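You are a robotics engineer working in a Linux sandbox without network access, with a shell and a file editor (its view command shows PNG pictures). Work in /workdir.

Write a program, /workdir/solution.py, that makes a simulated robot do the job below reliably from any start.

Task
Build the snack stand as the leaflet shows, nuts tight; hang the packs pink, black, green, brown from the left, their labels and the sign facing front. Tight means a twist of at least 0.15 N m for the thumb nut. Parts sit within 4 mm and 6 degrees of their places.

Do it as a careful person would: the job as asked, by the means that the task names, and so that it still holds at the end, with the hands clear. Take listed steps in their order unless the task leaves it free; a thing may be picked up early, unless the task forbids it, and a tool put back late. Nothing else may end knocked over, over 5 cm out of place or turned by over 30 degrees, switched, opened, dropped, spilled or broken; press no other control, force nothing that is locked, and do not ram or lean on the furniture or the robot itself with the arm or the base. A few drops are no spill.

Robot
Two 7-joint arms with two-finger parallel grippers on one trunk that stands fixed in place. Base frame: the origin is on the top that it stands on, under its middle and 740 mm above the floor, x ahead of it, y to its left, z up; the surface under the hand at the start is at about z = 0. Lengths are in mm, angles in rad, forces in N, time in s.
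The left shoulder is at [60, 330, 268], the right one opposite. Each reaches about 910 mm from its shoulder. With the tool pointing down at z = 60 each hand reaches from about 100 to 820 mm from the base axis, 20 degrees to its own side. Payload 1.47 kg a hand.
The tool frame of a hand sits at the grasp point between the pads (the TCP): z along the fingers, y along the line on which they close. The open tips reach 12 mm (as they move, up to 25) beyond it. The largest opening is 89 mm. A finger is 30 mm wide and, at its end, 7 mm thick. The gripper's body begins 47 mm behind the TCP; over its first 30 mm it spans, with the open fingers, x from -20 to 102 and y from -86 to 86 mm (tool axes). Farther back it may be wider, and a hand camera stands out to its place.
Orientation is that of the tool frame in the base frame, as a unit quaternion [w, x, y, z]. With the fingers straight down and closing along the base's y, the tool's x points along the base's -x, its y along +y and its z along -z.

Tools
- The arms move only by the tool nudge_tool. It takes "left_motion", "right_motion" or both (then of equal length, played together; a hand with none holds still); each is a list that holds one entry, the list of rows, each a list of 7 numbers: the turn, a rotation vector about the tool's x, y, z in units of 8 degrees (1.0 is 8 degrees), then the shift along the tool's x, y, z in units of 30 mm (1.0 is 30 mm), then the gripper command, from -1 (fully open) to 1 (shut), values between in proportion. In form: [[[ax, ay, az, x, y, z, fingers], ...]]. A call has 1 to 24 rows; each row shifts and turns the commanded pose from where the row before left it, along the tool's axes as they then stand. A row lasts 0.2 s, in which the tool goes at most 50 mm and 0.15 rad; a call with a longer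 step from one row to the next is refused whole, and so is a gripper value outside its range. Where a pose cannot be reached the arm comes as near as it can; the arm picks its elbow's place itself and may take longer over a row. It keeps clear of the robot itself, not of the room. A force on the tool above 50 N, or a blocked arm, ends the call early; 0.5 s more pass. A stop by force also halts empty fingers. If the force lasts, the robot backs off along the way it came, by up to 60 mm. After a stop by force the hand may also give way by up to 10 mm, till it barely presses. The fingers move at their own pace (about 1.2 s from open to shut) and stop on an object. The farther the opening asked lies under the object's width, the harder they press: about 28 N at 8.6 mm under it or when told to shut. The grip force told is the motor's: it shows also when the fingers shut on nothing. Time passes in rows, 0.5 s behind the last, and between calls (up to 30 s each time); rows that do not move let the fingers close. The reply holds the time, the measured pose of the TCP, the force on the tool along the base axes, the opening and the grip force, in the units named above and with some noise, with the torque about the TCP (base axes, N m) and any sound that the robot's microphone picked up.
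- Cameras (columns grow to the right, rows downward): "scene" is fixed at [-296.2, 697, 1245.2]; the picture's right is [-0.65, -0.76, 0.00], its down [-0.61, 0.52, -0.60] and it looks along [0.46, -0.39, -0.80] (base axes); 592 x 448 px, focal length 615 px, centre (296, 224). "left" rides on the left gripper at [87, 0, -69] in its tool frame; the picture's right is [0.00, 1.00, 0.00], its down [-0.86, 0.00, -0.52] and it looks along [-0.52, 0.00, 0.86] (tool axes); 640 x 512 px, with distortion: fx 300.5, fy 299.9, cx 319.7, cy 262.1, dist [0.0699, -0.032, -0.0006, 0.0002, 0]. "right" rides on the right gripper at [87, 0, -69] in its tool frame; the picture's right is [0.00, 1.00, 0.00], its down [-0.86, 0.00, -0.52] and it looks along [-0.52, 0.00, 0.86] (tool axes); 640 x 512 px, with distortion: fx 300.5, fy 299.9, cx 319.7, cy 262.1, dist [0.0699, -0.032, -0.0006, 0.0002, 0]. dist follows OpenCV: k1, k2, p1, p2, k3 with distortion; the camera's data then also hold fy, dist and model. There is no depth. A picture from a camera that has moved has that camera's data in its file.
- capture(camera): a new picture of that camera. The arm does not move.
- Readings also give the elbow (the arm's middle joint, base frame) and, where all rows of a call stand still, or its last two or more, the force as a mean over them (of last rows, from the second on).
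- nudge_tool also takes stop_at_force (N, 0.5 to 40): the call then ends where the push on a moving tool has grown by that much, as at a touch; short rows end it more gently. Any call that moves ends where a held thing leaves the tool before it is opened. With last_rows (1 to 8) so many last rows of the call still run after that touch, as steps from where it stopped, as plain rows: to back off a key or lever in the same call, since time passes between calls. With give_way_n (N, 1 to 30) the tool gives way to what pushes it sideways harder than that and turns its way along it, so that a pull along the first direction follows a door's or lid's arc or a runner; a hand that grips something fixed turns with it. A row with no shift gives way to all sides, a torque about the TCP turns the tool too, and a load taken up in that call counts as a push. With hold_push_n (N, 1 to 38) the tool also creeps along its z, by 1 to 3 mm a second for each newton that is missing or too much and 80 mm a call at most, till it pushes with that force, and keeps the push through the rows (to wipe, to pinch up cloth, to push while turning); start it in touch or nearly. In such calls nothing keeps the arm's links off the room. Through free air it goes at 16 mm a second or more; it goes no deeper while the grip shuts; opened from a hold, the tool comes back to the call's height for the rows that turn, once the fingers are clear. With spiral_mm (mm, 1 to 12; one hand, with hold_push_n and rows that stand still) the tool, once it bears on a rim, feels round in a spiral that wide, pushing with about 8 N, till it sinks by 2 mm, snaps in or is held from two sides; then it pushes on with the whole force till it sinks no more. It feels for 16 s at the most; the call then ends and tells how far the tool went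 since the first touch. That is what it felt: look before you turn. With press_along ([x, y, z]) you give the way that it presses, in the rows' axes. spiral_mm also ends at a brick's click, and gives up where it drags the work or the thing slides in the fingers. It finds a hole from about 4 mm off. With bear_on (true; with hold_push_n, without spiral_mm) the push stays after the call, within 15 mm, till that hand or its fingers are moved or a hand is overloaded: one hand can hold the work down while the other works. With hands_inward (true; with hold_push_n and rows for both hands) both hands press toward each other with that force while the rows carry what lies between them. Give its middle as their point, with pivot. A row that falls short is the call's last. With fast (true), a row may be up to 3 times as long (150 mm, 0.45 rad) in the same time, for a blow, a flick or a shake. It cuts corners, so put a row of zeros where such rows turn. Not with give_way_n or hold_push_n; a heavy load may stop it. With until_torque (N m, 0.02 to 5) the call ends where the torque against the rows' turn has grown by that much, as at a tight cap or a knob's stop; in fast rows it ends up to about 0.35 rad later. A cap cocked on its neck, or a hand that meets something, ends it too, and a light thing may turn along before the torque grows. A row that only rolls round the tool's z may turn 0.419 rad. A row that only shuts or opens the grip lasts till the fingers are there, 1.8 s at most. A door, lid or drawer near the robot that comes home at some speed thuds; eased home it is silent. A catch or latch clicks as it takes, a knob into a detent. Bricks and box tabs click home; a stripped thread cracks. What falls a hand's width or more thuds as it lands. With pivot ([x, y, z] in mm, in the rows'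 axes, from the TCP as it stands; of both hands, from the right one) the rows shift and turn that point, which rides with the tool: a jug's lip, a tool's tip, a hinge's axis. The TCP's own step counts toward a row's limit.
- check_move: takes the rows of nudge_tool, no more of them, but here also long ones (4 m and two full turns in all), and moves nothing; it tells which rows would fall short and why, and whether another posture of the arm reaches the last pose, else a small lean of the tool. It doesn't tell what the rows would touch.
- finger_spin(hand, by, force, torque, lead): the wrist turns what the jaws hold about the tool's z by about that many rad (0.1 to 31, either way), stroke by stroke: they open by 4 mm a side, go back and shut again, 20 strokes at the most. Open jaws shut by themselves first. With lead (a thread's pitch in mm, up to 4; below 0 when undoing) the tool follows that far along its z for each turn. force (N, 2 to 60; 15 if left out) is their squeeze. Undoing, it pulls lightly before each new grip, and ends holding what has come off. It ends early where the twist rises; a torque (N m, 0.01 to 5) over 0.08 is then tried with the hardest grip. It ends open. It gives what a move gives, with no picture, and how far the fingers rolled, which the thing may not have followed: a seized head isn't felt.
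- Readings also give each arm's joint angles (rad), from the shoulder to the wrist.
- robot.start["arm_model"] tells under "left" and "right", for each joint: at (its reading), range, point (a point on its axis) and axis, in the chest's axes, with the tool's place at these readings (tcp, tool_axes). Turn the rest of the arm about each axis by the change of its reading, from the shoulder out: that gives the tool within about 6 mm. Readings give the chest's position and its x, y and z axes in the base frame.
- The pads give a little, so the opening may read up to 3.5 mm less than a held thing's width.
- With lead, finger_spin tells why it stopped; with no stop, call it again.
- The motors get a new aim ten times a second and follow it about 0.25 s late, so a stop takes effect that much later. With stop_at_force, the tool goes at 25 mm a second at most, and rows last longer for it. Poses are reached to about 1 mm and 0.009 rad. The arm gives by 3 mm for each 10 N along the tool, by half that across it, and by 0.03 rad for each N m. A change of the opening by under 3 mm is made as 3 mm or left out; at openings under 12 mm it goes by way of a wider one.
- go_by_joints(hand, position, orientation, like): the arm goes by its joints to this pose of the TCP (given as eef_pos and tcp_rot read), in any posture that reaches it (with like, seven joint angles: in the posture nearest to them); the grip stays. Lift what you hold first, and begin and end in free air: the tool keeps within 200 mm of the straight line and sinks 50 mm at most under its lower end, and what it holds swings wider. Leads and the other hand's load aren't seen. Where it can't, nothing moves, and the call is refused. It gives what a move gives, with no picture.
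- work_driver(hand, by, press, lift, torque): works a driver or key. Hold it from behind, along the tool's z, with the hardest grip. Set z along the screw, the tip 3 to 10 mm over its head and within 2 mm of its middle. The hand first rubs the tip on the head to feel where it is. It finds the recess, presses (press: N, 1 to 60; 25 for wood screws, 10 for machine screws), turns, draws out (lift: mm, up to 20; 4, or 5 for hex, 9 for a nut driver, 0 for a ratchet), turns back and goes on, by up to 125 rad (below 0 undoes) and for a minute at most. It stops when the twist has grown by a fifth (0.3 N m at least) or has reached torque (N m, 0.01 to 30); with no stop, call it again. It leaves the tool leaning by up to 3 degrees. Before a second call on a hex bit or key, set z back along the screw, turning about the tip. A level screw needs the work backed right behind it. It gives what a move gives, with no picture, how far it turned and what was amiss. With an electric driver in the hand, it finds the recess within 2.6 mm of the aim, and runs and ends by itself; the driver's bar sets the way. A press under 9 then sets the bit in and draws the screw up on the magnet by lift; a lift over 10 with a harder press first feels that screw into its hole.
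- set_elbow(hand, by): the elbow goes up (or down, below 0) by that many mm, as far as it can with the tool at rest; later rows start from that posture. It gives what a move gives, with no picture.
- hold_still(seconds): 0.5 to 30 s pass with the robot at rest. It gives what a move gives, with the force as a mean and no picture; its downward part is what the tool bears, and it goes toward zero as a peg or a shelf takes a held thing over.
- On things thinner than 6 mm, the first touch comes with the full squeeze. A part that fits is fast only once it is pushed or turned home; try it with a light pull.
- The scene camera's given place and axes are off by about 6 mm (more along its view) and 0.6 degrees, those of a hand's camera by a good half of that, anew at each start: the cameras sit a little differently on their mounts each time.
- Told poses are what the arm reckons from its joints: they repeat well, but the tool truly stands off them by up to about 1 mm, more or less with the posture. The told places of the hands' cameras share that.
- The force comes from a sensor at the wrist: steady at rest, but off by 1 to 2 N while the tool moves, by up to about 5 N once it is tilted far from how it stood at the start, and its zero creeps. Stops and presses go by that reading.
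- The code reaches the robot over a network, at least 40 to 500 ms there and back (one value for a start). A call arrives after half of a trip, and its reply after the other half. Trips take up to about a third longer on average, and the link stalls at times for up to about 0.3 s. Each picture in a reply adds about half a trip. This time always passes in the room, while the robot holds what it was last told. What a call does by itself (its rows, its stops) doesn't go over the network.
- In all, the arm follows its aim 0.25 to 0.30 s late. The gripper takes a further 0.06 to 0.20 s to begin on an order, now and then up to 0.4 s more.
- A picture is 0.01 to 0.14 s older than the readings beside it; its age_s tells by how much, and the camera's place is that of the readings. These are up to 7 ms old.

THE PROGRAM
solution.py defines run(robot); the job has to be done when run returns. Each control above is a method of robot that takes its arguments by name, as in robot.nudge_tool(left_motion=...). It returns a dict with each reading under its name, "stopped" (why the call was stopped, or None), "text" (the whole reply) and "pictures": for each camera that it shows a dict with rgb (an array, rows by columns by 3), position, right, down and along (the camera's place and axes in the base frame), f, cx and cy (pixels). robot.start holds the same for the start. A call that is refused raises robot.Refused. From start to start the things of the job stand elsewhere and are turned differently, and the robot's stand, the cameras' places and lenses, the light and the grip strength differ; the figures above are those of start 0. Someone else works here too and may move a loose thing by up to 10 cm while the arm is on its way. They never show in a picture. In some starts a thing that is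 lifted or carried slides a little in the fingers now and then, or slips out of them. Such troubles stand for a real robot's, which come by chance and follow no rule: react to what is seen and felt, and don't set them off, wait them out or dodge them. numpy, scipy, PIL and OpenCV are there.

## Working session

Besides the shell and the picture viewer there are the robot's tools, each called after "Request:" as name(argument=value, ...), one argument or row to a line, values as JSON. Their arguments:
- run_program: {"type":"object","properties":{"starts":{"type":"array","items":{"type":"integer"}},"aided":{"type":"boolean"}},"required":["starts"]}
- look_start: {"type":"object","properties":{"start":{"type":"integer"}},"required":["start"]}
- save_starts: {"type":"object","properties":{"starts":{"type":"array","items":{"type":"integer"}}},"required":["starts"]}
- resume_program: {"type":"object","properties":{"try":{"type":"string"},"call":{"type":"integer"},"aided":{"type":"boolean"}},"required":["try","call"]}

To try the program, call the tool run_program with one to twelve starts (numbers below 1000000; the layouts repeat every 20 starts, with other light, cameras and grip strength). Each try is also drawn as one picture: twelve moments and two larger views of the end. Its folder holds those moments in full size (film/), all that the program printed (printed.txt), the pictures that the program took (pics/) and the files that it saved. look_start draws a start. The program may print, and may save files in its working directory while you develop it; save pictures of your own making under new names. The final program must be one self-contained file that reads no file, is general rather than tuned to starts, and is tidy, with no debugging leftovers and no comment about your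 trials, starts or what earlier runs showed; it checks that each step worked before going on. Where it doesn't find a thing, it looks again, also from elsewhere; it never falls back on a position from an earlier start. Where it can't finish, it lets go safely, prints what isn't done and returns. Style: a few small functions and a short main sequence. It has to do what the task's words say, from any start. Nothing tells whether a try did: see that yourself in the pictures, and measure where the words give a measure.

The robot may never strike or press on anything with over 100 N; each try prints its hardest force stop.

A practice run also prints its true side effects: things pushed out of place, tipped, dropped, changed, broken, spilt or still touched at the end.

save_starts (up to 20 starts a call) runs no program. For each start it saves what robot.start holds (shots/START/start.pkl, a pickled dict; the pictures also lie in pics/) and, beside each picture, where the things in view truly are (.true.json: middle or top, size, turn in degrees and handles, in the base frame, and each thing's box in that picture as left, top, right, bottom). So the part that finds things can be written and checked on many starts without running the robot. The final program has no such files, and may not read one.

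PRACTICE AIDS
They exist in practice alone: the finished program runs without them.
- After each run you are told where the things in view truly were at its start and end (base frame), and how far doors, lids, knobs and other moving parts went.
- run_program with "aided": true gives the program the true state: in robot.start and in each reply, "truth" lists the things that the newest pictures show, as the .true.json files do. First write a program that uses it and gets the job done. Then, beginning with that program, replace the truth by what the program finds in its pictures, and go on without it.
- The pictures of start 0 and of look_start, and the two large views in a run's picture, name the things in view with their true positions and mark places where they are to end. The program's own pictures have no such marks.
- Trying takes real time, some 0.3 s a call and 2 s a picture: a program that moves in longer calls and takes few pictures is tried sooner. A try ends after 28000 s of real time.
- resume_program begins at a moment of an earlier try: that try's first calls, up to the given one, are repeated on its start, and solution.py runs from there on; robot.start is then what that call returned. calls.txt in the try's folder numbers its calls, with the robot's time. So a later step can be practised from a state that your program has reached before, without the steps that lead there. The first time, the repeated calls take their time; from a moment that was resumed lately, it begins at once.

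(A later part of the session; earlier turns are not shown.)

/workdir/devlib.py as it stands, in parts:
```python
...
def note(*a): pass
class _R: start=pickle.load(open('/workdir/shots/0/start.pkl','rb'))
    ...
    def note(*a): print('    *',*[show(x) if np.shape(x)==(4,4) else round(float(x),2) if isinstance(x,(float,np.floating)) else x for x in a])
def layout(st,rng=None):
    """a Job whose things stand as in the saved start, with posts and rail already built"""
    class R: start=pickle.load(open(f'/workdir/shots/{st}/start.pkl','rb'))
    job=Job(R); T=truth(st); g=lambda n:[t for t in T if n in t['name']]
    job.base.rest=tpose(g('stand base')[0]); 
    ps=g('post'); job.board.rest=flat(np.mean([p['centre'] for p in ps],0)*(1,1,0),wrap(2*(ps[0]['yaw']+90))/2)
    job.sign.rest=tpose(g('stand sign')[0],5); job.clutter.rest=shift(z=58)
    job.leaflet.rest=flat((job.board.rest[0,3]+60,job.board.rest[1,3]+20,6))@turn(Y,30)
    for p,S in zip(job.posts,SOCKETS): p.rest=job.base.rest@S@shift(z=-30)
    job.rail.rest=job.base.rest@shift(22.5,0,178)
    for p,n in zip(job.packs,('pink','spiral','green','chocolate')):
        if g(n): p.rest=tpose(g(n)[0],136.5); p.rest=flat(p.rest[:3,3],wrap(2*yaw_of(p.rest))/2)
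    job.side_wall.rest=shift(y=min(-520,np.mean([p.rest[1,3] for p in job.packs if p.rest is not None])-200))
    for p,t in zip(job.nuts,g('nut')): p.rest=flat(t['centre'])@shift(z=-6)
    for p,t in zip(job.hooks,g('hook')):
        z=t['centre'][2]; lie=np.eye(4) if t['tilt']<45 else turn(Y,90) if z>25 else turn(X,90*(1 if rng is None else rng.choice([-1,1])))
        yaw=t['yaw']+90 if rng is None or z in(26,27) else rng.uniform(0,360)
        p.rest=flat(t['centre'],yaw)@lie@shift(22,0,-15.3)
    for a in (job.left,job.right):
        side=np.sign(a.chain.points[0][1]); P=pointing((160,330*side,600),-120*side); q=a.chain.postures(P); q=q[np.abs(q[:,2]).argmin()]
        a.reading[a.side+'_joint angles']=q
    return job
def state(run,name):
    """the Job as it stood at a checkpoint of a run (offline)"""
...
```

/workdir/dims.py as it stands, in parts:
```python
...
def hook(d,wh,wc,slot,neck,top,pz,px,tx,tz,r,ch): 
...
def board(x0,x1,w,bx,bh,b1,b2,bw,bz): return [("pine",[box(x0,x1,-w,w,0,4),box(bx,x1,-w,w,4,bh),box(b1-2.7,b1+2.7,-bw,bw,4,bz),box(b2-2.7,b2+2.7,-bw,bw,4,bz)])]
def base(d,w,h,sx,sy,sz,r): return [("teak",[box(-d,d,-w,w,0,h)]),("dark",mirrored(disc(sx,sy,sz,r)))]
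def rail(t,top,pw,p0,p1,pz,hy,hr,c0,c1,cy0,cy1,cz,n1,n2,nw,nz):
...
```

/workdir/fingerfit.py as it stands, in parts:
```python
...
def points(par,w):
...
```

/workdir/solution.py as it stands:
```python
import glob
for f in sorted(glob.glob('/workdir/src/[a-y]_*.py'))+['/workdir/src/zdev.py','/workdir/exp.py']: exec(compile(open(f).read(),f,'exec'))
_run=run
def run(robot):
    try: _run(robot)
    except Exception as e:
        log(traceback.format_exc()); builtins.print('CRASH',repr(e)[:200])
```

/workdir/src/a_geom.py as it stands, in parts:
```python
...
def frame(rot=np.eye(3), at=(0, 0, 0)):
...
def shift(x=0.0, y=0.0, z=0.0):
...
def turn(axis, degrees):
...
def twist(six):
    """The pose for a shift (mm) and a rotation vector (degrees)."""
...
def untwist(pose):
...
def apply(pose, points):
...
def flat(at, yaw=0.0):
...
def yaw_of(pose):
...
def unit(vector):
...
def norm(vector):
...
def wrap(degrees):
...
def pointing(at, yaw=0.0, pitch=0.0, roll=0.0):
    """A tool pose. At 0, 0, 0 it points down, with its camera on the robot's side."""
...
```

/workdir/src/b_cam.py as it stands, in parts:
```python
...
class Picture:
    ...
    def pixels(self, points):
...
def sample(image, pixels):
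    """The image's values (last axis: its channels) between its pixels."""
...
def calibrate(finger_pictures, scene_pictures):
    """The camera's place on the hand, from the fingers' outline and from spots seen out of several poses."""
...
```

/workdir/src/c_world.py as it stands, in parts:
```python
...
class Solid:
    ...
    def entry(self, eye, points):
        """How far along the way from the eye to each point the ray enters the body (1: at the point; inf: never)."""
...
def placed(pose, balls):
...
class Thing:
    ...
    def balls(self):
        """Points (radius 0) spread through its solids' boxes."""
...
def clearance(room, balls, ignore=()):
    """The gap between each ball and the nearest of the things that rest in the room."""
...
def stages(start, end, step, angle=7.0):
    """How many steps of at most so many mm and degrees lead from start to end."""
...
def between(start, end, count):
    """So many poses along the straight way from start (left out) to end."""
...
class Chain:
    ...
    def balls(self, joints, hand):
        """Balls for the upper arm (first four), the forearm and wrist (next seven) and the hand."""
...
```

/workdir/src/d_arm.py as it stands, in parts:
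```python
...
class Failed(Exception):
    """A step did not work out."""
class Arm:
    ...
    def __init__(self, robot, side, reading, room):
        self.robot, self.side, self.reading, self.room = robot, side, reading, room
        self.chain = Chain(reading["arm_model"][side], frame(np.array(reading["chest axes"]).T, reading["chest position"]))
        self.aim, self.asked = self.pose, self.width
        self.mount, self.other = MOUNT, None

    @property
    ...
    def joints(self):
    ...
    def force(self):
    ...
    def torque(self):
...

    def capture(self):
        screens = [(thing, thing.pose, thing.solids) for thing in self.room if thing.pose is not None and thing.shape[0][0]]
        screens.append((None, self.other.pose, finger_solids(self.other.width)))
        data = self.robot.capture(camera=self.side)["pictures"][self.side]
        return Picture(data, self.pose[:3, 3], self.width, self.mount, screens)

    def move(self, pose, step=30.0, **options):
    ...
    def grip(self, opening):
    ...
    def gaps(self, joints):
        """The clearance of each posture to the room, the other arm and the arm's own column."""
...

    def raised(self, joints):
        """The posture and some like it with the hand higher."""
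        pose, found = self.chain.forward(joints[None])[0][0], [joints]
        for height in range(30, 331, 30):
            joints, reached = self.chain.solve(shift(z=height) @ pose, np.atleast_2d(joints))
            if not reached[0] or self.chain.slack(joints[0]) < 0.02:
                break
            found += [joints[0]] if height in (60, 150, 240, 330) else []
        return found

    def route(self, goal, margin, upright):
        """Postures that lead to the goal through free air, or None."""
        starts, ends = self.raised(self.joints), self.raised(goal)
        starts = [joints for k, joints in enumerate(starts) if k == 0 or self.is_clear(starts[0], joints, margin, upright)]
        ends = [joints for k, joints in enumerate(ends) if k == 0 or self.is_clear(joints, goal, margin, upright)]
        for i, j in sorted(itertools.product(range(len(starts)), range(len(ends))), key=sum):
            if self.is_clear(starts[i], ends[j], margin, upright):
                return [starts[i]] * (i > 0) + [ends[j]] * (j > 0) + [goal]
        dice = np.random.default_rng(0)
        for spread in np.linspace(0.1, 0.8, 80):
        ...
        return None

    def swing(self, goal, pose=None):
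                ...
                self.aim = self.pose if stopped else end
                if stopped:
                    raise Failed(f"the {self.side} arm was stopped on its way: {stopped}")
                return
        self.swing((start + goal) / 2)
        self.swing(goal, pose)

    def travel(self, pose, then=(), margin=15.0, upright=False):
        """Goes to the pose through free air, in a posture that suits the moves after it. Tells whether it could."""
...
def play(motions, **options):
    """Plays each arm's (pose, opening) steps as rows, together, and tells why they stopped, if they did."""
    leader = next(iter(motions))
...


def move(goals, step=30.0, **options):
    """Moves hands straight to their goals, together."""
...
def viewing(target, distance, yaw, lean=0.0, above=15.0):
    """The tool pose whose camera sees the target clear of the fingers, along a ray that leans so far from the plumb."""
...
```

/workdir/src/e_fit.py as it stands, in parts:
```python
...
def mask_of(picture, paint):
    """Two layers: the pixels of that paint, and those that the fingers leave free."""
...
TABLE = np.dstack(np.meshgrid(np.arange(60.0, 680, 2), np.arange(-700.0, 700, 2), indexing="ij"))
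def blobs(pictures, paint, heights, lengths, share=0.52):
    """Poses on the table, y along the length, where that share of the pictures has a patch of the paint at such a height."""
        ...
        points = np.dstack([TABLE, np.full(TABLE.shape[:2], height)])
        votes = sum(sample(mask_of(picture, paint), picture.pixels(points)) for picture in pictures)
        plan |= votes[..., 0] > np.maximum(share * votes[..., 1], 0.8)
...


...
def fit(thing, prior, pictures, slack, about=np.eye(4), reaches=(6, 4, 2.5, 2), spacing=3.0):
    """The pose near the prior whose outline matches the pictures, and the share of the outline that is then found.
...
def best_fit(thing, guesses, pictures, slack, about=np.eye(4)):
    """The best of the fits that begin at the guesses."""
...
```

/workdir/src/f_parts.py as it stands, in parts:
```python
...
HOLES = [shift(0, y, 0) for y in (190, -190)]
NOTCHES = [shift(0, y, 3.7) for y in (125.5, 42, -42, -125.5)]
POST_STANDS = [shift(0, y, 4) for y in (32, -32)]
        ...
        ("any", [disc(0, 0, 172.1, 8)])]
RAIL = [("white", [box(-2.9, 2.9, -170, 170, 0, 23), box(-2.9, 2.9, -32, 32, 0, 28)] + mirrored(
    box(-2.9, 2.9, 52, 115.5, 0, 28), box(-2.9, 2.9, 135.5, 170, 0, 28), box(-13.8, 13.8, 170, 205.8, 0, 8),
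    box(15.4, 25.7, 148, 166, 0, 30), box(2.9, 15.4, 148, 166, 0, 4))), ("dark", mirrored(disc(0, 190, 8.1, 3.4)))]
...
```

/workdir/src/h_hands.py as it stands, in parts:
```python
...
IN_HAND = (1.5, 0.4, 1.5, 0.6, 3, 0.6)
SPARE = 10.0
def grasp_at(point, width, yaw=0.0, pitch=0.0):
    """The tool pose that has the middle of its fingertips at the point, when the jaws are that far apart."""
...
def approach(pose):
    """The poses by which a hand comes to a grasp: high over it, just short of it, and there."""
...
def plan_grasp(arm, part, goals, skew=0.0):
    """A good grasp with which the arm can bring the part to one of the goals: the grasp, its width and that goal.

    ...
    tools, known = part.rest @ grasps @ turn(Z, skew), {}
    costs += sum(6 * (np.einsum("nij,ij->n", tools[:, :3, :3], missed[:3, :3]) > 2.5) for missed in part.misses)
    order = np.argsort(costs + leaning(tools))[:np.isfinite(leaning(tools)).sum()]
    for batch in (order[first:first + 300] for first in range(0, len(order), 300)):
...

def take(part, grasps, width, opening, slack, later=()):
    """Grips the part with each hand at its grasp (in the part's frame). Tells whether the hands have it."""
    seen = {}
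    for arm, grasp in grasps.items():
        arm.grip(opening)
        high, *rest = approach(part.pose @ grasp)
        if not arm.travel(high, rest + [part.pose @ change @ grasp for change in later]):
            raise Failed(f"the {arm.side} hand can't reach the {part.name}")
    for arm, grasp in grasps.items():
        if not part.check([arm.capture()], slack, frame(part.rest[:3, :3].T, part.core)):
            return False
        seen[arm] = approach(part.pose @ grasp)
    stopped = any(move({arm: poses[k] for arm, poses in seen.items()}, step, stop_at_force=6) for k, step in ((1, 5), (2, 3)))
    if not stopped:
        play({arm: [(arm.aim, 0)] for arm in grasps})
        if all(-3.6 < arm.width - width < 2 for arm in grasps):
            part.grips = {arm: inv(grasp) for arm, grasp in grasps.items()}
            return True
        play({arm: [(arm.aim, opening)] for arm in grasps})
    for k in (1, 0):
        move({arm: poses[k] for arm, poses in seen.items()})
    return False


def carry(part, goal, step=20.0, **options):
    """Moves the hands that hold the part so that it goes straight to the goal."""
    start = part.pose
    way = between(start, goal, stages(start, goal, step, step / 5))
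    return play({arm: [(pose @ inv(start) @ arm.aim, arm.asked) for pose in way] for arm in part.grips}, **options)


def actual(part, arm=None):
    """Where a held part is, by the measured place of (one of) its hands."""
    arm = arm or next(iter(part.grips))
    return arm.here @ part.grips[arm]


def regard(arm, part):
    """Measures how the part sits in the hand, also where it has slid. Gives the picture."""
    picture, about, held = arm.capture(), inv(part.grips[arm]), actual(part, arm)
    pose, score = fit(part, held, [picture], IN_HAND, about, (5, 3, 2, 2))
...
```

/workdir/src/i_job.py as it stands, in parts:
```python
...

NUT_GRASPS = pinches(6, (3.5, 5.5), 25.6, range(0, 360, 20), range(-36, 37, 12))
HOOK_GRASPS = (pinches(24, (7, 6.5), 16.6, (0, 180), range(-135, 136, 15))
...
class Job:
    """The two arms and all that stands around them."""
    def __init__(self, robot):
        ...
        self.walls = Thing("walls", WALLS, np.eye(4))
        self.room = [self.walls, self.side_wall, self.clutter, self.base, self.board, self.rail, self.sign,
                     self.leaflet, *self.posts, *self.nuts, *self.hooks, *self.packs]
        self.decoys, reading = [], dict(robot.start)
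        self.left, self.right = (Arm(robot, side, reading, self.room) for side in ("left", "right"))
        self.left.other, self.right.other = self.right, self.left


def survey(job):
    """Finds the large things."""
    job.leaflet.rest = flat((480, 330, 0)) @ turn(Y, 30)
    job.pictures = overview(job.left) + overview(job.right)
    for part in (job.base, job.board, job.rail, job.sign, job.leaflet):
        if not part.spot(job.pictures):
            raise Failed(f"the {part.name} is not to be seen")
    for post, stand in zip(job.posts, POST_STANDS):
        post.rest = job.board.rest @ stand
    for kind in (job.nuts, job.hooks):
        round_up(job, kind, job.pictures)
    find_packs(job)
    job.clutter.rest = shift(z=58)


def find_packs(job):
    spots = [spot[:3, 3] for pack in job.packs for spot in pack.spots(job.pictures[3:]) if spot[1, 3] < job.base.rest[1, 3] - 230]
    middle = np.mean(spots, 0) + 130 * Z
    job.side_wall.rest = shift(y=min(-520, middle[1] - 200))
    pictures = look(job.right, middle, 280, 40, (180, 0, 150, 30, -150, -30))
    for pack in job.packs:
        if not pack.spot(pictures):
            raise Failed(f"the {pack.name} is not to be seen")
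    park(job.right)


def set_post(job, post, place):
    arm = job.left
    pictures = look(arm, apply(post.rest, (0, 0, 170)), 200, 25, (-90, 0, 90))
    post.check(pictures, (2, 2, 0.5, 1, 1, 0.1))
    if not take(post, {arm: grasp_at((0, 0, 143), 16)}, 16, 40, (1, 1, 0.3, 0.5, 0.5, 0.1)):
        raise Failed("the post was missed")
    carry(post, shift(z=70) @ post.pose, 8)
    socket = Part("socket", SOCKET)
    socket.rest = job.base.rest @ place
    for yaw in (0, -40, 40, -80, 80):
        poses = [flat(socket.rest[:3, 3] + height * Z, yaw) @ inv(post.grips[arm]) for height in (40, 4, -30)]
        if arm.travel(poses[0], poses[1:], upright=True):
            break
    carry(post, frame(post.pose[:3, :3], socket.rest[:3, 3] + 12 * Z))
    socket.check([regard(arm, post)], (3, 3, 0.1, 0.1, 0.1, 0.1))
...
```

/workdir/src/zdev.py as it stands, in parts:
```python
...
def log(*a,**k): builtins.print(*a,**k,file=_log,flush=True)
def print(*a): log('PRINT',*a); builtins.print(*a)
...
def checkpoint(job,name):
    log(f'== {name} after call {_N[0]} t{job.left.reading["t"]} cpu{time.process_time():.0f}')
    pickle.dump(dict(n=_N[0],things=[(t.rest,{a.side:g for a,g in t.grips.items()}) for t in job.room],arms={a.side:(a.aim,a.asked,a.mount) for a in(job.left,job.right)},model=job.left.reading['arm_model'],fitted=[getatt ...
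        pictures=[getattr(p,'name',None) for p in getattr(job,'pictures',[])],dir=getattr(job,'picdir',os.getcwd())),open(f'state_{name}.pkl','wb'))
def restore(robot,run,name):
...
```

View /workdir/tmp/c.png

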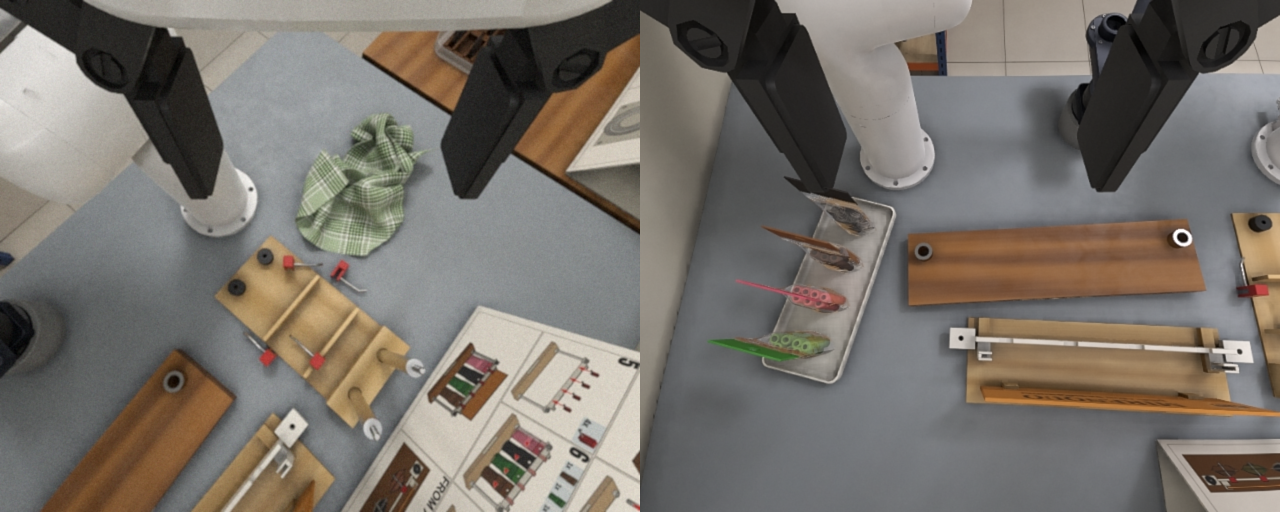

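```bash
cd /workdir && cp -r src tmp/src_w4
python3 - <<'EOF'
import re
def sub(f,a,b,n=1):
    s=open(f).read(); assert a in s,(f,a); open(f,'w').write(s.replace(a,b) if n==0 else s.replace(a,b,n))
f='src/d_arm.py'
sub(f,"        self.mount, self.other = MOUNT, None\n","        self.mount, self.other, self.narrowest = MOUNT, None, -np.inf\n")
sub(f,'''    def capture(self):
''','''    def feel(self):
        """Notices when the hand has lost what it held."""
        if self.width < self.narrowest:
            self.narrowest = -np.inf
            for thing in (thing for thing in self.room if self in thing.grips):
                thing.rest = thing.pose
                del thing.grips[self]
            raise Failed(f"it slipped from the {self.side} hand")

    def capture(self):
''')
sub(f,'''    def raised(self, joints):
        """The posture and some like it with the hand higher."""''','''    def raised(self, joints, margin):
        """The posture and some free ones like it with the hand higher."""''')
sub(f,"found += [joints[0]] if height in (60, 150, 240, 330) else []","found += [joints[0]] if height in (60, 150, 240, 330) and self.gaps(joints)[0] > margin else []")
sub(f,"self.raised(self.joints), self.raised(goal)","self.raised(self.joints, margin), self.raised(goal, margin)")
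sub(f,'''                    raise Failed(f"the {self.side} arm was stopped on its way: {stopped}")
                return
''','''                    raise Failed(stopped)
                return self.feel()
''')
sub(f,'''        if stopped:
            return stopped
    return None
''','''        for arm in ways:
            arm.feel()
        if stopped and not options:
            raise Failed(stopped)
        if stopped:
            return stopped
    return None
''')
sub(f,'''"""Plays each arm's (pose, opening) steps as rows, together, and tells why they stopped, if they did."""''','''"""Plays each arm's (pose, opening) steps as rows, together. Tells why they stopped, where the options ask for a stop."""''')
f='src/f_parts.py'
sub(f,"NOTCHES = [shift(0, y, 3.7) for y in (125.5, 42, -42, -125.5)]","NOTCHES = [shift(0, y, 2.7) for y in (129, 43, -43, -129)]\nSLOT = shift(20.55, 0, 4)")
sub(f,"box(-2.9, 2.9, -170, 170, 0, 23), box(-2.9, 2.9, -32, 32, 0, 28)","box(-2.9, 2.9, -170, 170, 0, 22), box(-2.9, 2.9, -34, 34, 0, 28)")
sub(f,"box(-2.9, 2.9, 52, 115.5, 0, 28), box(-2.9, 2.9, 135.5, 170, 0, 28)","box(-2.9, 2.9, 52, 120, 0, 28), box(-2.9, 2.9, 138, 170, 0, 28)")
EOF
cat > src/g_find.py <<'EOF'


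# ---------------------------------------------------------------- finding the parts

LEVEL = (15, 15, 0.03, 0.01, 0.01, 5)
AROUND = (-90, 90, 0, 180, -135, 135, -45, 45)
BOTH_WAYS = (np.eye(4), turn(Z, 180))
HOOK_LIES = [turn(Z, yaw) @ shift(z=height) @ lie @ shift(z=-15.3) for yaw in range(0, 360, 30) for lie, height in (
    (np.eye(4), 15.3), (turn(X, 90), 8.3), (turn(X, -90), 8.3), (turn(Y, 90), 7.3), (turn(X, 180), 15.3))]
OVERVIEWS = {"left": (((320, 170), 20), ((330, 280), 130), ((330, 290), -90)),
             "right": (((330, -60), 0), ((330, -280), -90), ((350, -220), 180))}


class Part(Thing):
    """A thing to look for: at which heights and how long its paint shows, and the ways in which it may lie there."""

    def __init__(self, name, shape, heights=(), lengths=(0, 0), ways=(), slack=LEVEL, grasps=()):
        super().__init__(name, shape)
        self.heights, self.lengths, self.ways, self.slack = heights, lengths, ways, slack
        self.grasps, self.origin, self.misses, self.fitted = grasps, None, [], False
        corners = np.vstack([solid.corners for solid in shape[0][1]])
        self.core = (corners.min(0) + corners.max(0)) / 2

    @property
    def middle(self):
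        return apply(self.pose, self.core)

    def spots(self, pictures, share=0.52, heights=None):
        return blobs(pictures, self.shape[0][0], heights or self.heights, self.lengths, share)

    def spot(self, pictures, near=None):
        """Takes its pose from the pictures, if they show it (with its middle near that point), and tells whether they do."""
        for share in (0.52, 0.3):
            if near is None:
                guesses = [spot @ way for spot in self.spots(pictures, share) for way in self.ways]
            else:
                guesses = [spot @ shift(z=near[2] - apply(way, self.core)[2]) @ way
                           for spot in self.spots(pictures, share, [near[2] - 6, near[2] + 6])
                           if norm((spot[:3, 3] - near)[:2]) < 22 for way in self.ways]
            pose, score = best_fit(self, guesses, pictures, self.slack)
            note(self.name, "spot", len(guesses), pose, score)
            if score > 0.55:
                self.rest = pose
                return True
        return False

    def check(self, pictures, slack, about=np.eye(4)):
        """Refines its pose from the pictures, which have to show it where it was."""
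        pose, score = fit(self, self.rest, pictures, slack, about, (10, 6, 4, 2.5, 2))
        note(self.name, "check", pose, score, untwist(inv(self.rest) @ pose))
        if score < 0.42:
            raise Failed(f"the {self.name} is not where it was")
        self.rest = pose


def look(arm, target, distance=230.0, lean=25.0, yaws=AROUND, count=2):
    """Pictures of the target from different sides; from farther off and lower down where the arm can't get so near."""
    taken = {}
    for (farther, lower_down), yaw in itertools.product(((0, 0), (60, 15)), yaws):
        if len(taken) < count and all(abs(wrap(yaw - other)) > 80 for other in taken) \
                and arm.travel(viewing(target, distance + farther, yaw, lean + lower_down)):
            taken[yaw] = arm.capture()
    return list(taken.values())


def park(arm):
    side = np.sign(arm.chain.points[0][1])
    pose = pointing((160, 330 * side, 600), -120 * side)
    if norm((arm.aim - pose)[:3, 3]) > 10 and not arm.travel(pose):
        raise Failed(f"the {arm.side} arm finds no free way back")


def overview(arm, turned=0.0):
    """Pictures of the arm's half of the table. The first ones also tell how the camera sits on the hand."""
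    arm.grip(89)
    pictures = [picture for (x, y), yaw in OVERVIEWS[arm.side] for picture in look(
        arm, (x, y, 0), 470, 0, yaw + turned + np.array([0, 30, -30, 60, -60]), 1)]
    if arm.mount is MOUNT and len(pictures) > 1:
        arm.grip(14)
        arm.mount = calibrate([pictures[-1], arm.capture()], pictures)
        arm.grip(89)
    park(arm)
    return pictures
EOF
python3 - <<'EOF'
def sub(f,a,b,n=1):
    s=open(f).read(); assert a in s,(f,a); open(f,'w').write(s.replace(a,b) if n==0 else s.replace(a,b,n))
sub('src/e_fit.py',"votes = sum(sample(mask_of(picture, paint), picture.pixels(points)) for picture in pictures)","votes = sum((sample(mask_of(picture, paint), picture.pixels(points)) for picture in pictures), 0 * TABLE)")
s=open('src/h_hands.py').read()
i=s.index('def take(part')
s=s[:i]+'''def take(part, grasps, width, opening, slack, later=()):
    """Grips the part with each of these hands at its grasp (in the part's frame), after a last look from above."""
    part.rest, seen = part.pose, {}
    for arm, grasp in grasps.items():
        arm.grip(opening)
        high, *rest = approach(part.rest @ grasp)
        if not arm.travel(high, rest + [part.rest @ change @ grasp for change in later]):
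            raise Failed(f"the {arm.side} hand can't reach the {part.name}")
    for arm, grasp in grasps.items():
        part.check([arm.capture()], slack, frame(part.rest[:3, :3].T, part.core))
        seen[arm] = approach(part.rest @ grasp)
    if not any(move({arm: poses[k] for arm, poses in seen.items()}, step, stop_at_force=6) for k, step in ((1, 5), (2, 3))):
        play({arm: [(arm.aim, 0)] for arm in grasps})
        if all(-2 < arm.width - width < 2 for arm in grasps):
            part.origin = part.origin if part.grips else part.rest
            for arm, grasp in grasps.items():
                part.grips[arm], arm.narrowest = inv(grasp), width - 2
            return
        play({arm: [(arm.aim, opening)] for arm in grasps})
    part.misses += [poses[2] for poses in seen.values()]
    move({arm: poses[0] for arm, poses in seen.items()}, 12)
    raise Failed(f"the {part.name} was missed")


def carry(part, goal, step=20.0, **options):
    """Moves the hands that hold the part so that it goes straight to the goal."""
    start = part.pose
    count = max(stages(arm.aim, goal @ inv(start) @ arm.aim, step, step / 5) for arm in part.grips)
    return play({arm: [(pose @ inv(start) @ arm.aim, arm.asked) for pose in between(start, goal, count)]
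                 for arm in part.grips}, **options)


def bring(part, goals, *then):
    """Takes a part in one hand through free air to the first of the goals that works; the moves after it are in its frame."""
    (arm, grip), = part.grips.items()
    if not any(arm.travel(goal @ inv(grip), [goal @ change @ inv(grip) for change in then], upright=True) for goal in goals):
        raise Failed(f"there is no free way for the {part.name}")


def actual(part, arm=None):
    """Where a held part is, by the measured place of (one of) its hands."""
    arm = arm or next(iter(part.grips))
    return arm.here @ part.grips[arm]


def regard(arm, part, pictures=None):
    """Measures how the part sits in the hand, also where it has slid. Gives the pictures."""
    pictures, about, held = pictures or [arm.capture()], inv(part.grips[arm]), actual(part, arm)
    pose, score = fit(part, held, pictures, IN_HAND, about, (5, 3, 2, 2))
    note(part.name, "in hand", pose, score, untwist(inv(held @ about) @ pose @ about))
    if score < 0.7:
        slid = [held @ about @ twist((x, 0, z, 0, angle, 0)) @ inv(about)
                for x in (-5, 0, 5) for z in (-4, 0, 4, 8, 12) for angle in (-12, 0, 12)]
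        other, better = best_fit(part, slid, pictures, 2 * np.array(IN_HAND), about)
        note(part.name, "slid?", other, better, untwist(inv(held @ about) @ other @ about))
        pose = other if better > score + 0.1 else pose
    part.grips[arm] = inv(arm.here) @ pose
    return pictures


def lower(part, goal, force):
    """Lowers a held part to the goal, or till it bears with that force. Tells how far over the goal it then is."""
    end = shift(z=-0.55 * force) @ goal
    carry(part, end, np.clip(norm((end - part.pose)[:3, 3]) / 23, 1, 5), stop_at_force=force)
    return actual(part)[2, 3] - goal[2, 3]


def enter(part, goals, depth, over=2.0):
    """Tries one goal after the other, each that deep in an opening, till the part goes in. Gives the one that worked."""
    for goal in goals:
        if part.pose[2, 3] > goal[2, 3] + depth + over + 8:
            carry(part, shift(z=part.pose[2, 3] - goal[2, 3]) @ goal)
        carry(part, shift(z=depth + over) @ goal)
        left = lower(part, goal, 3.5)
        note("enter", left)
        if left < depth / 2:
            return goal
        carry(part, shift(z=max(left, depth) + over - (part.pose - goal)[2, 3]) @ part.pose)
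    raise Failed(f"the {part.name} doesn't go in")


def dither(goal, x, y, count=13):
    """Poses to try in turn: the goal, then others by steps of x and y along its axes."""
    steps = itertools.product(range(-4, 5) if x else [0], range(-4, 5) if y else [0])
    return [goal @ shift(i * x, j * y) for i, j in sorted(steps, key=norm)[:count]]


def let_go(part, opening, away=60.0):
    """Opens the hands that hold the part and raises them."""
    hands, part.rest, part.grips = list(part.grips), actual(part), {}
    for arm in hands:
        arm.narrowest = -np.inf
    play({arm: [(arm.aim, opening)] for arm in hands})
    move({arm: shift(z=away) @ arm.aim for arm in hands}, 12)


def verify(part, seat, pictures, slack, limits=(3, 3, 3, 6, 6, 6)):
    """Checks that the pictures show the part at its seat, and counts it as fitted."""
    part.rest, part.fitted = seat, False
    part.check(pictures, slack)
    if (np.abs(untwist(inv(seat) @ part.rest)) > limits).any():
        raise Failed(f"the {part.name} doesn't sit as it should")
    part.fitted = True
'''
s=s.replace('''    costs += sum(6 * (np.einsum("nij,ij->n", tools[:, :3, :3], missed[:3, :3]) > 2.5) for missed in part.misses)
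''','''    costs += sum(6 * (norm(((tools - missed) / (1, 1, 1, 30)).reshape(-1, 16)) < 1) for missed in part.misses)
''')
open('src/h_hands.py','w').write(s)
EOF
```

```text
(no output)
```

```bash
cd /workdir && python3 - <<'EOF'
def sub(f,a,b,n=1):
    s=open(f).read(); assert a in s,(f,a); open(f,'w').write(s.replace(a,b) if n==0 else s.replace(a,b,n))
f='src/h_hands.py'
s=open(f).read(); i=s.index('def enter('); j=s.index('def dither(')
s=s[:i]+'''def enter(part, goals, depth):
    """Tries one goal after the other, each that deep in an opening, till the part goes in. Gives the one that worked."""
    for goal in goals:
        carry(part, shift(z=max(depth + 2, (part.pose - goal)[2, 3])) @ goal)
        left = lower(part, goal, 3.5)
        note("enter", left)
        if left < depth / 2:
            return goal
        carry(part, shift(z=3) @ part.pose)
    raise Failed(f"the {part.name} doesn't go in")


def press_home(part, seat, force):
    left = lower(part, seat, force)
    note("home", left)
    if abs(left) > 2.8:
        raise Failed(f"the {part.name} doesn't go home")


'''+s[j:]
open(f,'w').write(s)
f='src/i_job.py'
s=open(f).read(); i=s.index('def survey(')
s=s[:i]+'''def survey(job):
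    """Finds the parts on the table. What is already built goes with the base."""
    before, job.clutter.rest = job.base.rest, shift(z=215)
    job.leaflet.rest = flat((480, 330, 0)) @ turn(Y, 30) if before is None else job.leaflet.rest
    pictures = overview(job.left, 25 * job.surveys) + overview(job.right, 25 * job.surveys)
    job.surveys += 1
    for part in (job.base, job.board, job.rail, job.sign, job.leaflet):
        if not part.fitted and not part.spot(pictures) and part.rest is None:
            raise Failed(f"the {part.name} is not to be seen")
    if before is not None and norm((job.base.rest - before)[:3, 3]) > 5:
        for part in (part for part in job.parts if part.fitted):
            part.rest = job.base.rest @ inv(before) @ part.rest
    for post, stand in zip(job.posts, POST_STANDS):
        post.rest = post.rest if post.fitted else job.board.rest @ stand
    for kind in (job.nuts, job.hooks):
        if any(part.rest is None for part in kind):
            round_up(job, kind, pictures)
    find_packs(job, [pack for pack in job.packs if not pack.fitted], pictures[-3:])
    job.clutter.rest = shift(z=58)


def find_packs(job, packs, pictures):
    spots = [spot[:3, 3] for pack in packs for spot in pack.spots(pictures) if spot[1, 3] < job.base.rest[1, 3] - 230]
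    if spots:
        middle = np.mean(spots, 0) + 130 * Z
        job.side_wall.rest = shift(y=min(job.side_wall.rest[1, 3], middle[1] - 200))
        pictures = look(job.right, middle, 280, 40, (180, 0, 150, 30, -150, -30))
        park(job.right)
    for pack in packs:
        if not pack.spot(pictures) and pack.rest is None:
            raise Failed(f"the {pack.name} is not to be seen")


# ---------------------------------------------------------------- posts, rail and sign

def set_post(job, post, place):
    arm, socket = job.left, Part("socket", SOCKET)
    socket.rest = job.base.rest @ place
    if not post.grips:
        post.check(look(arm, apply(post.rest, (0, 0, 170)), 200, 25, (-90, 0, 90)), (2, 2, 0.5, 1, 1, 0.1))
        take(post, {arm: grasp_at((0, 0, 143), 16)}, 16, 40, (1, 1, 0.3, 0.5, 0.5, 0.1))
        carry(post, shift(z=70) @ post.pose, 8)
    bring(post, [flat(socket.rest[:3, 3] + 45 * Z, yaw) for yaw in (0, -40, 40, -80, 80)], shift(z=-75))
    carry(post, shift(z=-30) @ post.pose, 5, stop_at_force=5)
    socket.check(regard(arm, post), (3, 3, 0.1, 0.1, 0.1, 0.1))
    goal = enter(post, dither(flat(socket.rest[:3, 3] - 7 * Z, yaw_of(post.pose)), 0.8, 0.8), 7)
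    press_home(post, shift(z=-23) @ goal, 8)
    let_go(post, 30)
    verify(post, flat(socket.rest[:3, 3] - 30 * Z), [arm.capture()], (1, 1, 1, 0.5, 0.5, 0.1), (4, 4, 3, 3, 3, 9))


def lift_long(job, part, seat, height, width):
    """Takes the rail or the sign in both hands, the right way round, and holds it just behind and over its seat."""
    sides = np.sign(seat[1, 1]) * np.array([1, -1])
    grasps = {arm: grasp_at((0, 95 * side, height), width, -90 * side) for arm, side in zip(job.arms, sides)}
    aside, slack = seat @ shift(32, 0, 34), (3, 3, 0.5, 0.3, 2, 1)
    if not part.grips:
        raised = shift(z=215 - part.rest[2, 3]) @ part.rest
        if part.rest[1, 1] * seat[1, 1] > 0:
            take(part, grasps, width, 14, slack, [inv(part.rest) @ pose for pose in (raised, aside)])
        else:
            take(part, {job.left: grasps[job.left]}, width, 14, slack, [inv(part.rest) @ raised])
        carry(part, shift(z=32) @ part.pose, 4)
        carry(part, shift(z=215 - part.pose[2, 3]) @ part.pose)
    if len(part.grips) == 1:
        free = next(arm for arm in job.arms if arm not in part.grips)
        park(free)
        meeting = shift(30, 0, 30) @ aside
        bring(part, [meeting], inv(meeting) @ seat)
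        regard(free.other, part)
        carry(part, meeting)
        take(part, {free: grasps[free]}, width, 14, slack, [inv(meeting) @ seat])
    carry(part, shift(z=max(0, (aside - part.pose)[2, 3])) @ part.pose)
    carry(part, aside)


def bridge(job, part, seat, half, depth, marks, step):
    """Lowers a long part by that depth into a seat at each of its ends, the left one first.

    For each hand, a mark is a part that shows where the seat is, the seat's point on it and how far that part may be off."""
    def spanning(left, right, at, side):
        along = unit(left - right) * facing
        back = unit(np.cross(along, Z))
        return frame(np.c_[back, along, np.cross(back, along)], at - side * facing * half * along)

    def near(point, x, y):
        return [pose[:3, 3] for pose in dither(frame(seat[:3, :3], point), x, y, 21)]

    facing, rims = np.sign(seat[1, 1]), []
    for arm, side, (mark, point, slack) in zip(job.arms, (1, -1), marks):
        mark.check(regard(arm, part), slack)
        rims.append(apply(mark.rest, point))
    for k, (arm, side) in enumerate(zip(job.arms, (1, -1))):
        end = (0, side * facing * half, 0)
        rims[k] = np.r_[(rims[k] + apply(actual(part), end) - apply(actual(part, arm), end))[:2], seat[2, 3] + depth]
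    (left, right), inward = rims, 0 if step[1] else 3
    note("rims", left, right, norm(left - right))
    goal = enter(part, [spanning(left, right + 9 * Z, end - 7 * Z, 1) @ shift(y=-inward * facing) for end in near(left, *step)], 7)
    left = apply(goal, (0, facing * half, -9))
    goal = enter(part, [spanning(left, end - 7 * Z, end - 7 * Z, -1) for end in near(right, step[0], 1.0)], 7)
    seat = flat(np.r_[goal[:2, 3], seat[2, 3]], yaw_of(goal))
    press_home(part, seat, 8)
    let_go(part, 20)
    verify(part, seat, [arm.capture() for arm in job.arms], (2, 2, 2, 0.5, 2, 0.5), (4, 4, 3, 1, 6, 2))


def set_rail(job, rail):
    seat = job.base.rest @ shift(22.5, 0, 178)
    lift_long(job, rail, seat, 16.5, 5.8)
    posts = sorted(job.posts, key=lambda post: -post.rest[1, 3])
    bridge(job, rail, seat, 190, 21, [(post, (0, 0, 193), (1.5, 1.5, 0.2, 0.7, 0.7, 0.1)) for post in posts], (1.2, 1.2))


def set_sign(job, sign):
    seat = job.rail.rest @ SLOT
    lift_long(job, sign, seat, 72, 4)
    ends = [apply(SLOT, (0, 161 * side * np.sign(seat[1, 1]), 26)) for side in (1, -1)]
    bridge(job, sign, seat, 161, 26, [(job.rail, end, STANDING) for end in ends], (0.6, 0))
'''
s=s.replace('''        self.room = [self.walls, self.side_wall, self.clutter, self.base, self.board, self.rail, self.sign,
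                     self.leaflet, *self.posts, *self.nuts, *self.hooks, *self.packs]
        self.decoys, reading = [], dict(robot.start)
        self.left, self.right = (Arm(robot, side, reading, self.room) for side in ("left", "right"))
''','''        self.room = [self.walls, self.side_wall, self.clutter, self.base, self.board, self.rail, self.sign,
                     self.leaflet, *self.posts, *self.nuts, *self.hooks, *self.packs]
        self.parts = [*self.posts, self.rail, *self.nuts, *self.hooks, *self.packs, self.sign]
        self.decoys, self.surveys, reading = [], 0, dict(robot.start)
        self.left, self.right = self.arms = [Arm(robot, side, reading, self.room) for side in ("left", "right")]
''')
s=s.replace("NUT_GRASPS = ","STANDING = (2.5, 1.5, 0.3, 0.05, 0.5, 0.4)\nNUT_GRASPS = ")
open(f,'w').write(s)
EOF
cat > src/j_small.py <<'EOF'


# ---------------------------------------------------------------- nuts and hooks

def settle(job, part):
    """Sets a small part down on what lies right under it: pictures tell its height less well than its place."""
    gaps = []
    for ground in (job.walls, job.board, job.base):
        points, (low, high) = apply(inv(ground.rest) @ part.rest, part.balls()[:, None, :3]), ground.bounds.swapaxes(0, 1)
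        gaps += list((points - high)[((points > low) & (points < high))[..., :2].all(-1), 2])
    part.rest = shift(z=-min((gap for gap in gaps if abs(gap) < 3.8), default=0)) @ part.rest


def round_up(job, kind, pictures):
    """Gives the loose parts of one kind the likeliest places at which the pictures show such a thing."""
    loose, model, found, places = [part for part in kind if not part.fitted], kind[0], [], []
    for spot in model.spots(pictures, 0.3) if loose else ():
        pose, score = best_fit(model, [spot @ way for way in model.ways], pictures, model.slack)
        depth, across, _ = apply(inv(job.leaflet.rest) @ pose, model.core)
        if score > 0.2 and -8 < apply(pose, model.core)[2] < 70 and (depth < -12 or abs(across) > 215):
            found.append((score - 0.25 * sum(norm((spot[:3, 3] - decoy)[:2]) < 15 for decoy in job.decoys), pose))
    for score, pose in sorted(found, key=lambda entry: -entry[0]):
        if all(norm(apply(pose, model.core) - apply(other, model.core)) > 13 for other in places):
            places.append(pose)
            note("round up", apply(pose, model.core).round(), score)
    for part, place in itertools.zip_longest(loose, places[:len(loose)]):
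        part.rest = place


def inspect(job, part):
    """Measures a loose small part and its neighbours from close by. Where it isn't to be seen, looks for it anew."""
    for attempt in range(6):
        if part.rest is not None:
            pictures = look(job.left, part.middle, yaws=np.array(AROUND) + 25 * attempt, count=3)
            if part.spot(pictures, part.middle):
                for other in job.nuts + job.hooks:
                    if other is part or other.rest is not None and not other.fitted \
                            and norm(other.middle - part.middle) < 100 and other.spot(pictures, other.middle):
                        settle(job, other)
                return
            job.decoys.append(part.middle)
        pictures = overview(job.left, 40 * attempt) + (overview(job.right, 40 * attempt) if attempt else [])
        for kind in (job.nuts, job.hooks):
            round_up(job, kind, pictures)
    raise Failed(f"a {part.name} is not to be found")


def offer(part, goal):
    """Carries a part to just beside its goal, where the camera sees both. Gives the picture."""
    (arm, grip), = part.grips.items()
    tool = goal @ inv(grip)
    beside = frame(at=38 * Z - 25 * unit(tool[:3, 0] * (1, 1, 0))) @ tool
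    if not arm.travel(beside, (shift(z=38) @ tool, tool)):
        raise Failed(f"there is no free way for the {part.name}")
    return regard(arm, part)


def fetch(job, part, seats, lies):
    """Takes a small part so that it can go to one of the seats, and notes that seat as its goal.

    Where no grasp does, the part is first set on the posts' block, upright if possible, and taken anew."""
    arm, stops = job.left, [job.board.rest @ shift(z=36) @ lie for lie in lies]
    stops = [stop for stop in stops if clearance(job.nuts + job.hooks + [job.walls], placed(stop, part.balls()), [part]).min() > 3]
    aims = (seats, [stop for stop in stops if stop[2, 2] > 0.9], [stop for stop in stops if stop[1, 2] > 0.8])
    for _ in range(4):
        inspect(job, part)
        for skew, goals in itertools.product((0, 7, -7, 14, -14), filter(len, aims)):
            if plan := plan_grasp(arm, part, goals, skew):
                break
        else:
            raise Failed(f"there is no room to grasp the {part.name}")
        grasp, width, part.goal = plan
        note("plan", [goals is a for a in aims], skew, width, part.rest @ grasp, part.goal @ grasp)
        take(part, {arm: grasp @ turn(Z, skew)}, width, width + SPARE, (2, 2, 0.1, 1, 1, 3))
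        part.grips[arm] = inv(grasp)
        carry(part, shift(z=24) @ part.pose, 4)
        arm.move(shift(z=max(30, 115 - arm.aim[2, 3])) @ arm.aim)
        if goals is seats:
            return
        offer(part, part.goal)
        carry(part, shift(z=15) @ part.goal)
        lower(part, part.goal, 2.5)
        let_go(part, width + SPARE)
    raise Failed(f"the {part.name} can't be turned as needed")


def set_nut(job, nut, post):
    """Sets a nut on a post's stud, down to where the thread begins."""
    if not nut.grips:
        fetch(job, nut, [post.rest @ shift(z=186) @ turn(Z, yaw) for yaw in range(0, 360, 20)], [np.eye(4)])
    post.check(offer(nut, nut.goal), (1.5, 1.5, 0.1, 0.7, 0.7, 0.1))
    seat = enter(nut, dither(flat(apply(post.rest, (0, 0, 186)), yaw_of(nut.goal)), 0.9, 0.9), 7)
    let_go(nut, 36)
    verify(nut, seat, [job.left.capture()], (1, 1, 3, 2, 2, 0.1))


def tighten(job, nut, hole):
    """Runs a nut down in short strokes, for the rail leaves the fingers little room, and tightens it.

    Each stroke presses down, so that the loose post doesn't turn along."""
    def tool(angle, press=0.0):
        return shift(z=-press) @ start @ turn(Z, angle)

    plate = job.rail.rest @ hole @ shift(z=8)
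    arm = job.left if plate[1, 3] > job.rail.rest[1, 3] else job.right
    park(arm.other)
    grasp = grasp_at(np.r_[nut.rest[:2, 3], plate[2, 3] + 5], 26, yaw_of(plate) - 90 * np.sign(hole[1, 3]) + 23)
    take(nut, {arm: inv(nut.rest) @ grasp}, 25.6, 34, (2, 2, 0.3, 0.1, 0.1, 0.1), [turn(Z, -46)])
    nut.grips, start, most = {}, arm.aim, 0.0
    stroke = [(tool(0), 0), (tool(0, 4), 0), (tool(23, 4), 0), (tool(46, 4), 0),
              (tool(46), 0), (tool(46), 33), (tool(23), 33), (tool(0), 33)]
    for _ in range(25):
        if play({arm: 3 * stroke}, until_torque=0.12):
            arm.grip(33)
            arm.move(start)
            zero = arm.torque[2]
            play({arm: stroke[:2]})
            for angle in range(4, 46, 4):
                arm.move(tool(angle, 4))
                if (most := max(most, arm.torque[2] - zero)) > 0.28:
                    break
            arm.move(shift(z=4) @ arm.aim)
            arm.grip(33)
            arm.move(start)
            if most > 0.2:
                break
    arm.narrowest = -np.inf
    arm.move(shift(z=60) @ start, 12)
    note("twist", most)
    verify(nut, flat(np.r_[nut.rest[:2, 3], plate[2, 3]]), [arm.capture()], (1.5, 1.5, 3, 1, 1, 0.1))
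    if most <= 0.2:
        raise Failed("a nut doesn't get tight")


def set_hook(job, hook, notch):
    """Sets a hook astride the rail, then into its notch."""
    park(job.right)
    if not hook.grips:
        fetch(job, hook, [job.rail.rest @ notch], HOOK_LIES)
    job.rail.check(offer(hook, job.rail.rest @ notch), STANDING)
    astride = enter(hook, dither(job.rail.rest @ notch @ shift(z=8), 1, 0, 7), 17)
    seat = enter(hook, dither(astride @ shift(z=-8), 0, 1), 6)
    let_go(hook, 24)
    verify(hook, job.rail.rest @ notch, [job.left.capture()], (1.5, 2, 2, 3, 3, 3), (3, 3, 3, 6, 8, 8))


# ---------------------------------------------------------------- packs

THREADING = ((-66, 0, 14), (-50, 0, 14), (-39, 0, 8), (-25, 0, 8))


def set_pack(job, pack, hook):
    """The right hand threads a pack on a hook, while the left one's camera looks on."""
    def at(point):
        return frame(job.rail.rest[:3, :3], apply(hook.rest, point))

    arm = job.right
    if not pack.grips:
        pack.grasps = [(0.0, 3.0, grasp_at((0, -25 * np.sign(hook.rest[1, 1]), -8), 3, yaw)) for yaw in (90, -90)]
        if not (plan := plan_grasp(arm, pack, [at(THREADING[0])])):
            raise Failed(f"there is no room to grasp the {pack.name}")
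        take(pack, {arm: plan[0]}, 3.0, 20, (3, 1, 0.3, 0.3, 1, 3), [shift(z=165)])
        carry(pack, shift(z=165) @ pack.pose, 10)
    bring(pack, [at(THREADING[0])], shift(45))
    job.left.grip(14)
    pictures = look(job.left, pack.pose[:3, 3], 260, 55, (-135, -120, -150, -105, -165), 1)
    hook.check(regard(arm, pack, pictures), (0.7, 1, 0.5, 1, 2, 3))
    carry(pack, at(THREADING[0]))
    if any(carry(pack, at(point), 2, stop_at_force=3) for point in THREADING[1:]) \
            or lower(pack, at((-25, 0, -5)), 3) < 2:
        carry(pack, at(THREADING[-1]))
        for point in THREADING[-2::-1]:
            carry(pack, at(point))
        raise Failed(f"the {pack.name} missed its hook")
    let_go(pack, 14)
    verify(pack, at((-25, 0, 2.7)), [job.left.capture()], (6, 2, 2, 4, 4, 6), (15, 6, 5, 12, 12, 25))
EOF
sed -i 's/self.grasps, self.origin, self.misses, self.fitted = grasps, None, \[\], False/self.grasps, self.origin, self.goal, self.misses, self.fitted = grasps, None, None, [], False/' src/g_find.py
cat > src/k_main.py <<'EOF'


# ---------------------------------------------------------------- the main sequence

def draw_back(arm):
    """Frees a hand that has no proper hold. What is still caught in its fingers is first lowered till it bears."""
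    if arm.asked == 0:
        if arm.width > 1.5:
            arm.move(shift(z=min(0, 30 - arm.aim[2, 3])) @ arm.aim, 4, stop_at_force=3)
        arm.narrowest = -np.inf
        arm.grip(max(14, arm.width + SPARE))
    if arm.aim[2, 3] < 400:
        arm.move(shift(z=60) @ arm.aim, 5, stop_at_force=10)


def put_back(part):
    """Takes a held part back to where it came from."""
    above = shift(z=60) @ part.origin
    if len(part.grips) > 1:
        carry(part, shift(z=max(0, (part.pose - above)[2, 3])) @ above)
    else:
        bring(part, [above], inv(above) @ part.origin)
        regard(next(iter(part.grips)), part)
        carry(part, above)
    lower(part, part.origin, 3)
    let_go(part, max(14, max(arm.width for arm in part.grips) + SPARE))


def recover(job, part, keep):
    """After a mishap: backs the hands off and, unless the part stays in hand, looks where things are now."""
    for arm in job.arms:
        if arm not in part.grips:
            draw_back(arm)
    if part.grips:
        carry(part, shift(z=45) @ part.pose, 4, stop_at_force=12)
    if part.grips and not keep:
        put_back(part)
    if not part.grips:
        for arm in job.arms:
            park(arm)
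        survey(job)


def persist(job, step, part, *arguments):
    """Does a step, and tries it again after a mishap."""
    for attempt in range(6):
        try:
            if attempt:
                recover(job, part, keep=attempt % 3 > 0)
            return step(job, part, *arguments)
        except (Failed, job.left.robot.Refused) as trouble:
            print(f"{part.name}: {trouble}")
    raise Failed(f"the {part.name} could not be fitted")


def steps(job):
    yield from ((set_post, post, socket) for post, socket in zip(job.posts, SOCKETS))
    yield set_rail, job.rail
    yield from ((set_nut, nut, post) for nut, post in zip(job.nuts, job.posts))
    yield from ((tighten, nut, hole) for nut, hole in zip(job.nuts, HOLES))
    yield from ((set_hook, hook, notch) for hook, notch in zip(job.hooks, NOTCHES))
    yield from ((set_pack, pack, hook) for pack, hook in zip(job.packs, job.hooks))
    yield set_sign, job.sign
EOF
sed -i 's/^def set_nut(job, nut, post):\n//' src/j_small.py
python3 - <<'EOF'
def sub(f,a,b,n=1):
    s=open(f).read(); assert a in s,(f,a); open(f,'w').write(s.replace(a,b) if n==0 else s.replace(a,b,n))
sub('/workdir/src/j_small.py','''    """Sets a nut on a post's stud, down to where the thread begins."""
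''','''    """Sets a nut on a post's stud, down to where the thread begins."""
    park(job.right)
''')
sub('/workdir/src/j_small.py',"    seat = enter(hook, dither(astride","    enter(hook, dither(astride")
f='/workdir/src/zdev.py'
sub(f,"fitted=[getattr(t,'fitted',None) for t in job.room],","fitted=[getattr(t,'fitted',None) for t in job.room],extra=[{k:getattr(t,k) for k in('origin','goal','misses') if hasattr(t,k)} for t in job.room],narrow=[a.narrowest for a in job.arms],")
sub(f,"    return job\n","    for t,e in zip(job.room,s.get('extra',())): t.__dict__.update(e)\n    for a,n in zip(job.arms,s.get('narrow',())): a.narrowest=n\n    if 'extra' not in s and name not in('survey','posts'):\n        for t in job.posts+[job.rail]: t.fitted=True\n    job.surveys=1\n    return job\n")
open(f,'a').write('''
def drive(robot,run=None,name=None,first=0,last=99):
    """runs steps first..last, from a checkpoint if given"""
    if run: job=restore(robot,run,name)
    else: job=Job(robot); survey(job); checkpoint(job,'s0')
    for k,(step,*args) in enumerate(steps(job)):
        if first<=k<=last:
            log(f'-- step {k} {step.__name__}'); persist(job,step,*args); checkpoint(job,f's{k+1}')
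    for a in job.arms: park(a)
    return job
''')
EOF
cat > exp.py <<'EOF'
def run(robot):
    drive(robot,'029_start129','tight',7)
EOF
cat > tmp/s.py <<'EOF'
from devlib import *
print([ (k,s[0].__name__) for k,s in enumerate(steps(Job(__import__('devlib')._R)))])
EOF
./py tmp/s.py; cat dry.py | head -60
```

```text
[(0, 'set_post'), (1, 'set_post'), (2, 'set_rail'), (3, 'set_nut'), (4, 'set_nut'), (5, 'tighten'), (6, 'tighten'), (7, 'set_hook'), (8, 'set_hook'), (9, 'set_hook'), (10, 'set_hook'), (11, 'set_pack'), (12, 'set_pack'), (13, 'set_pack'), (14, 'set_pack'), (15, 'set_sign')]
# kinematic dry run of solution.py: python3 dry.py starts...
import sys,os,pickle,json,runpy,time,builtins
exec(open('/workdir/devlib.py').read())
class Refused(Exception): pass
class Fake:
    Refused=Refused
    def __init__(s,st):
        s.st=st; s.start=pickle.load(open(f'/workdir/shots/{st%20}/start.pkl','rb')); s.start['truth']=truth(st); s.r={k:v for k,v in s.start.items()}; s.r['stopped']=None; s.r['text']=''
        s.ch={h:Chain(s.start['arm_model'][h],frame(np.array(s.start['chest axes']).T,s.start['chest position'])) for h in('left','right')}
    def put(s,h,q):
        T=s.ch[h].forward(np.array(q)[None])[0][0]; x,y,z,w=Rotation.from_matrix(T[:3,:3]).as_quat()
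        s.r.update({h+'_eef_pos':T[:3,3].tolist(),h+'_tcp_rot':[w,x,y,z],h+'_joint angles':list(q)}); s.r['t']+=1; return dict(s.r)
    def go_by_joints(s,hand,position,orientation,like): return s.put(hand,like)
    def nudge_tool(s,**k):
        for h in('left','right'):
            if h+'_motion' in k:
                q=np.array(s.r[h+'_joint angles'])[None]; T=s.ch[h].forward(q)[0][0]
                for r in k[h+'_motion'][0]:
                    T=T@twist(np.r_[np.array(r[3:6])*30,np.array(r[:3])*8]); q,ok=s.ch[h].solve(T,q); s.r[h+'_grip_width']=round((1-r[6])/2*89,1)
                s.put(h,q[0])
        return dict(s.r)
    def capture(s,camera): return {'pictures':{camera:dict(s.start['pictures'][camera])},'truth':s.start['truth']}
os.makedirs('/tmp/dry',exist_ok=True); os.chdir('/tmp/dry')
for st in map(int,sys.argv[1:]):
    t=time.time(); g=runpy.run_path('/workdir/solution.py'); g=g['run'].__globals__; g['calibrate']=lambda *a:MOUNT
    print(st,end=' '); g['run'](Fake(st)); print([l.strip() for l in open('log.txt') if l.startswith('few')],round(time.time()-t,1))
```

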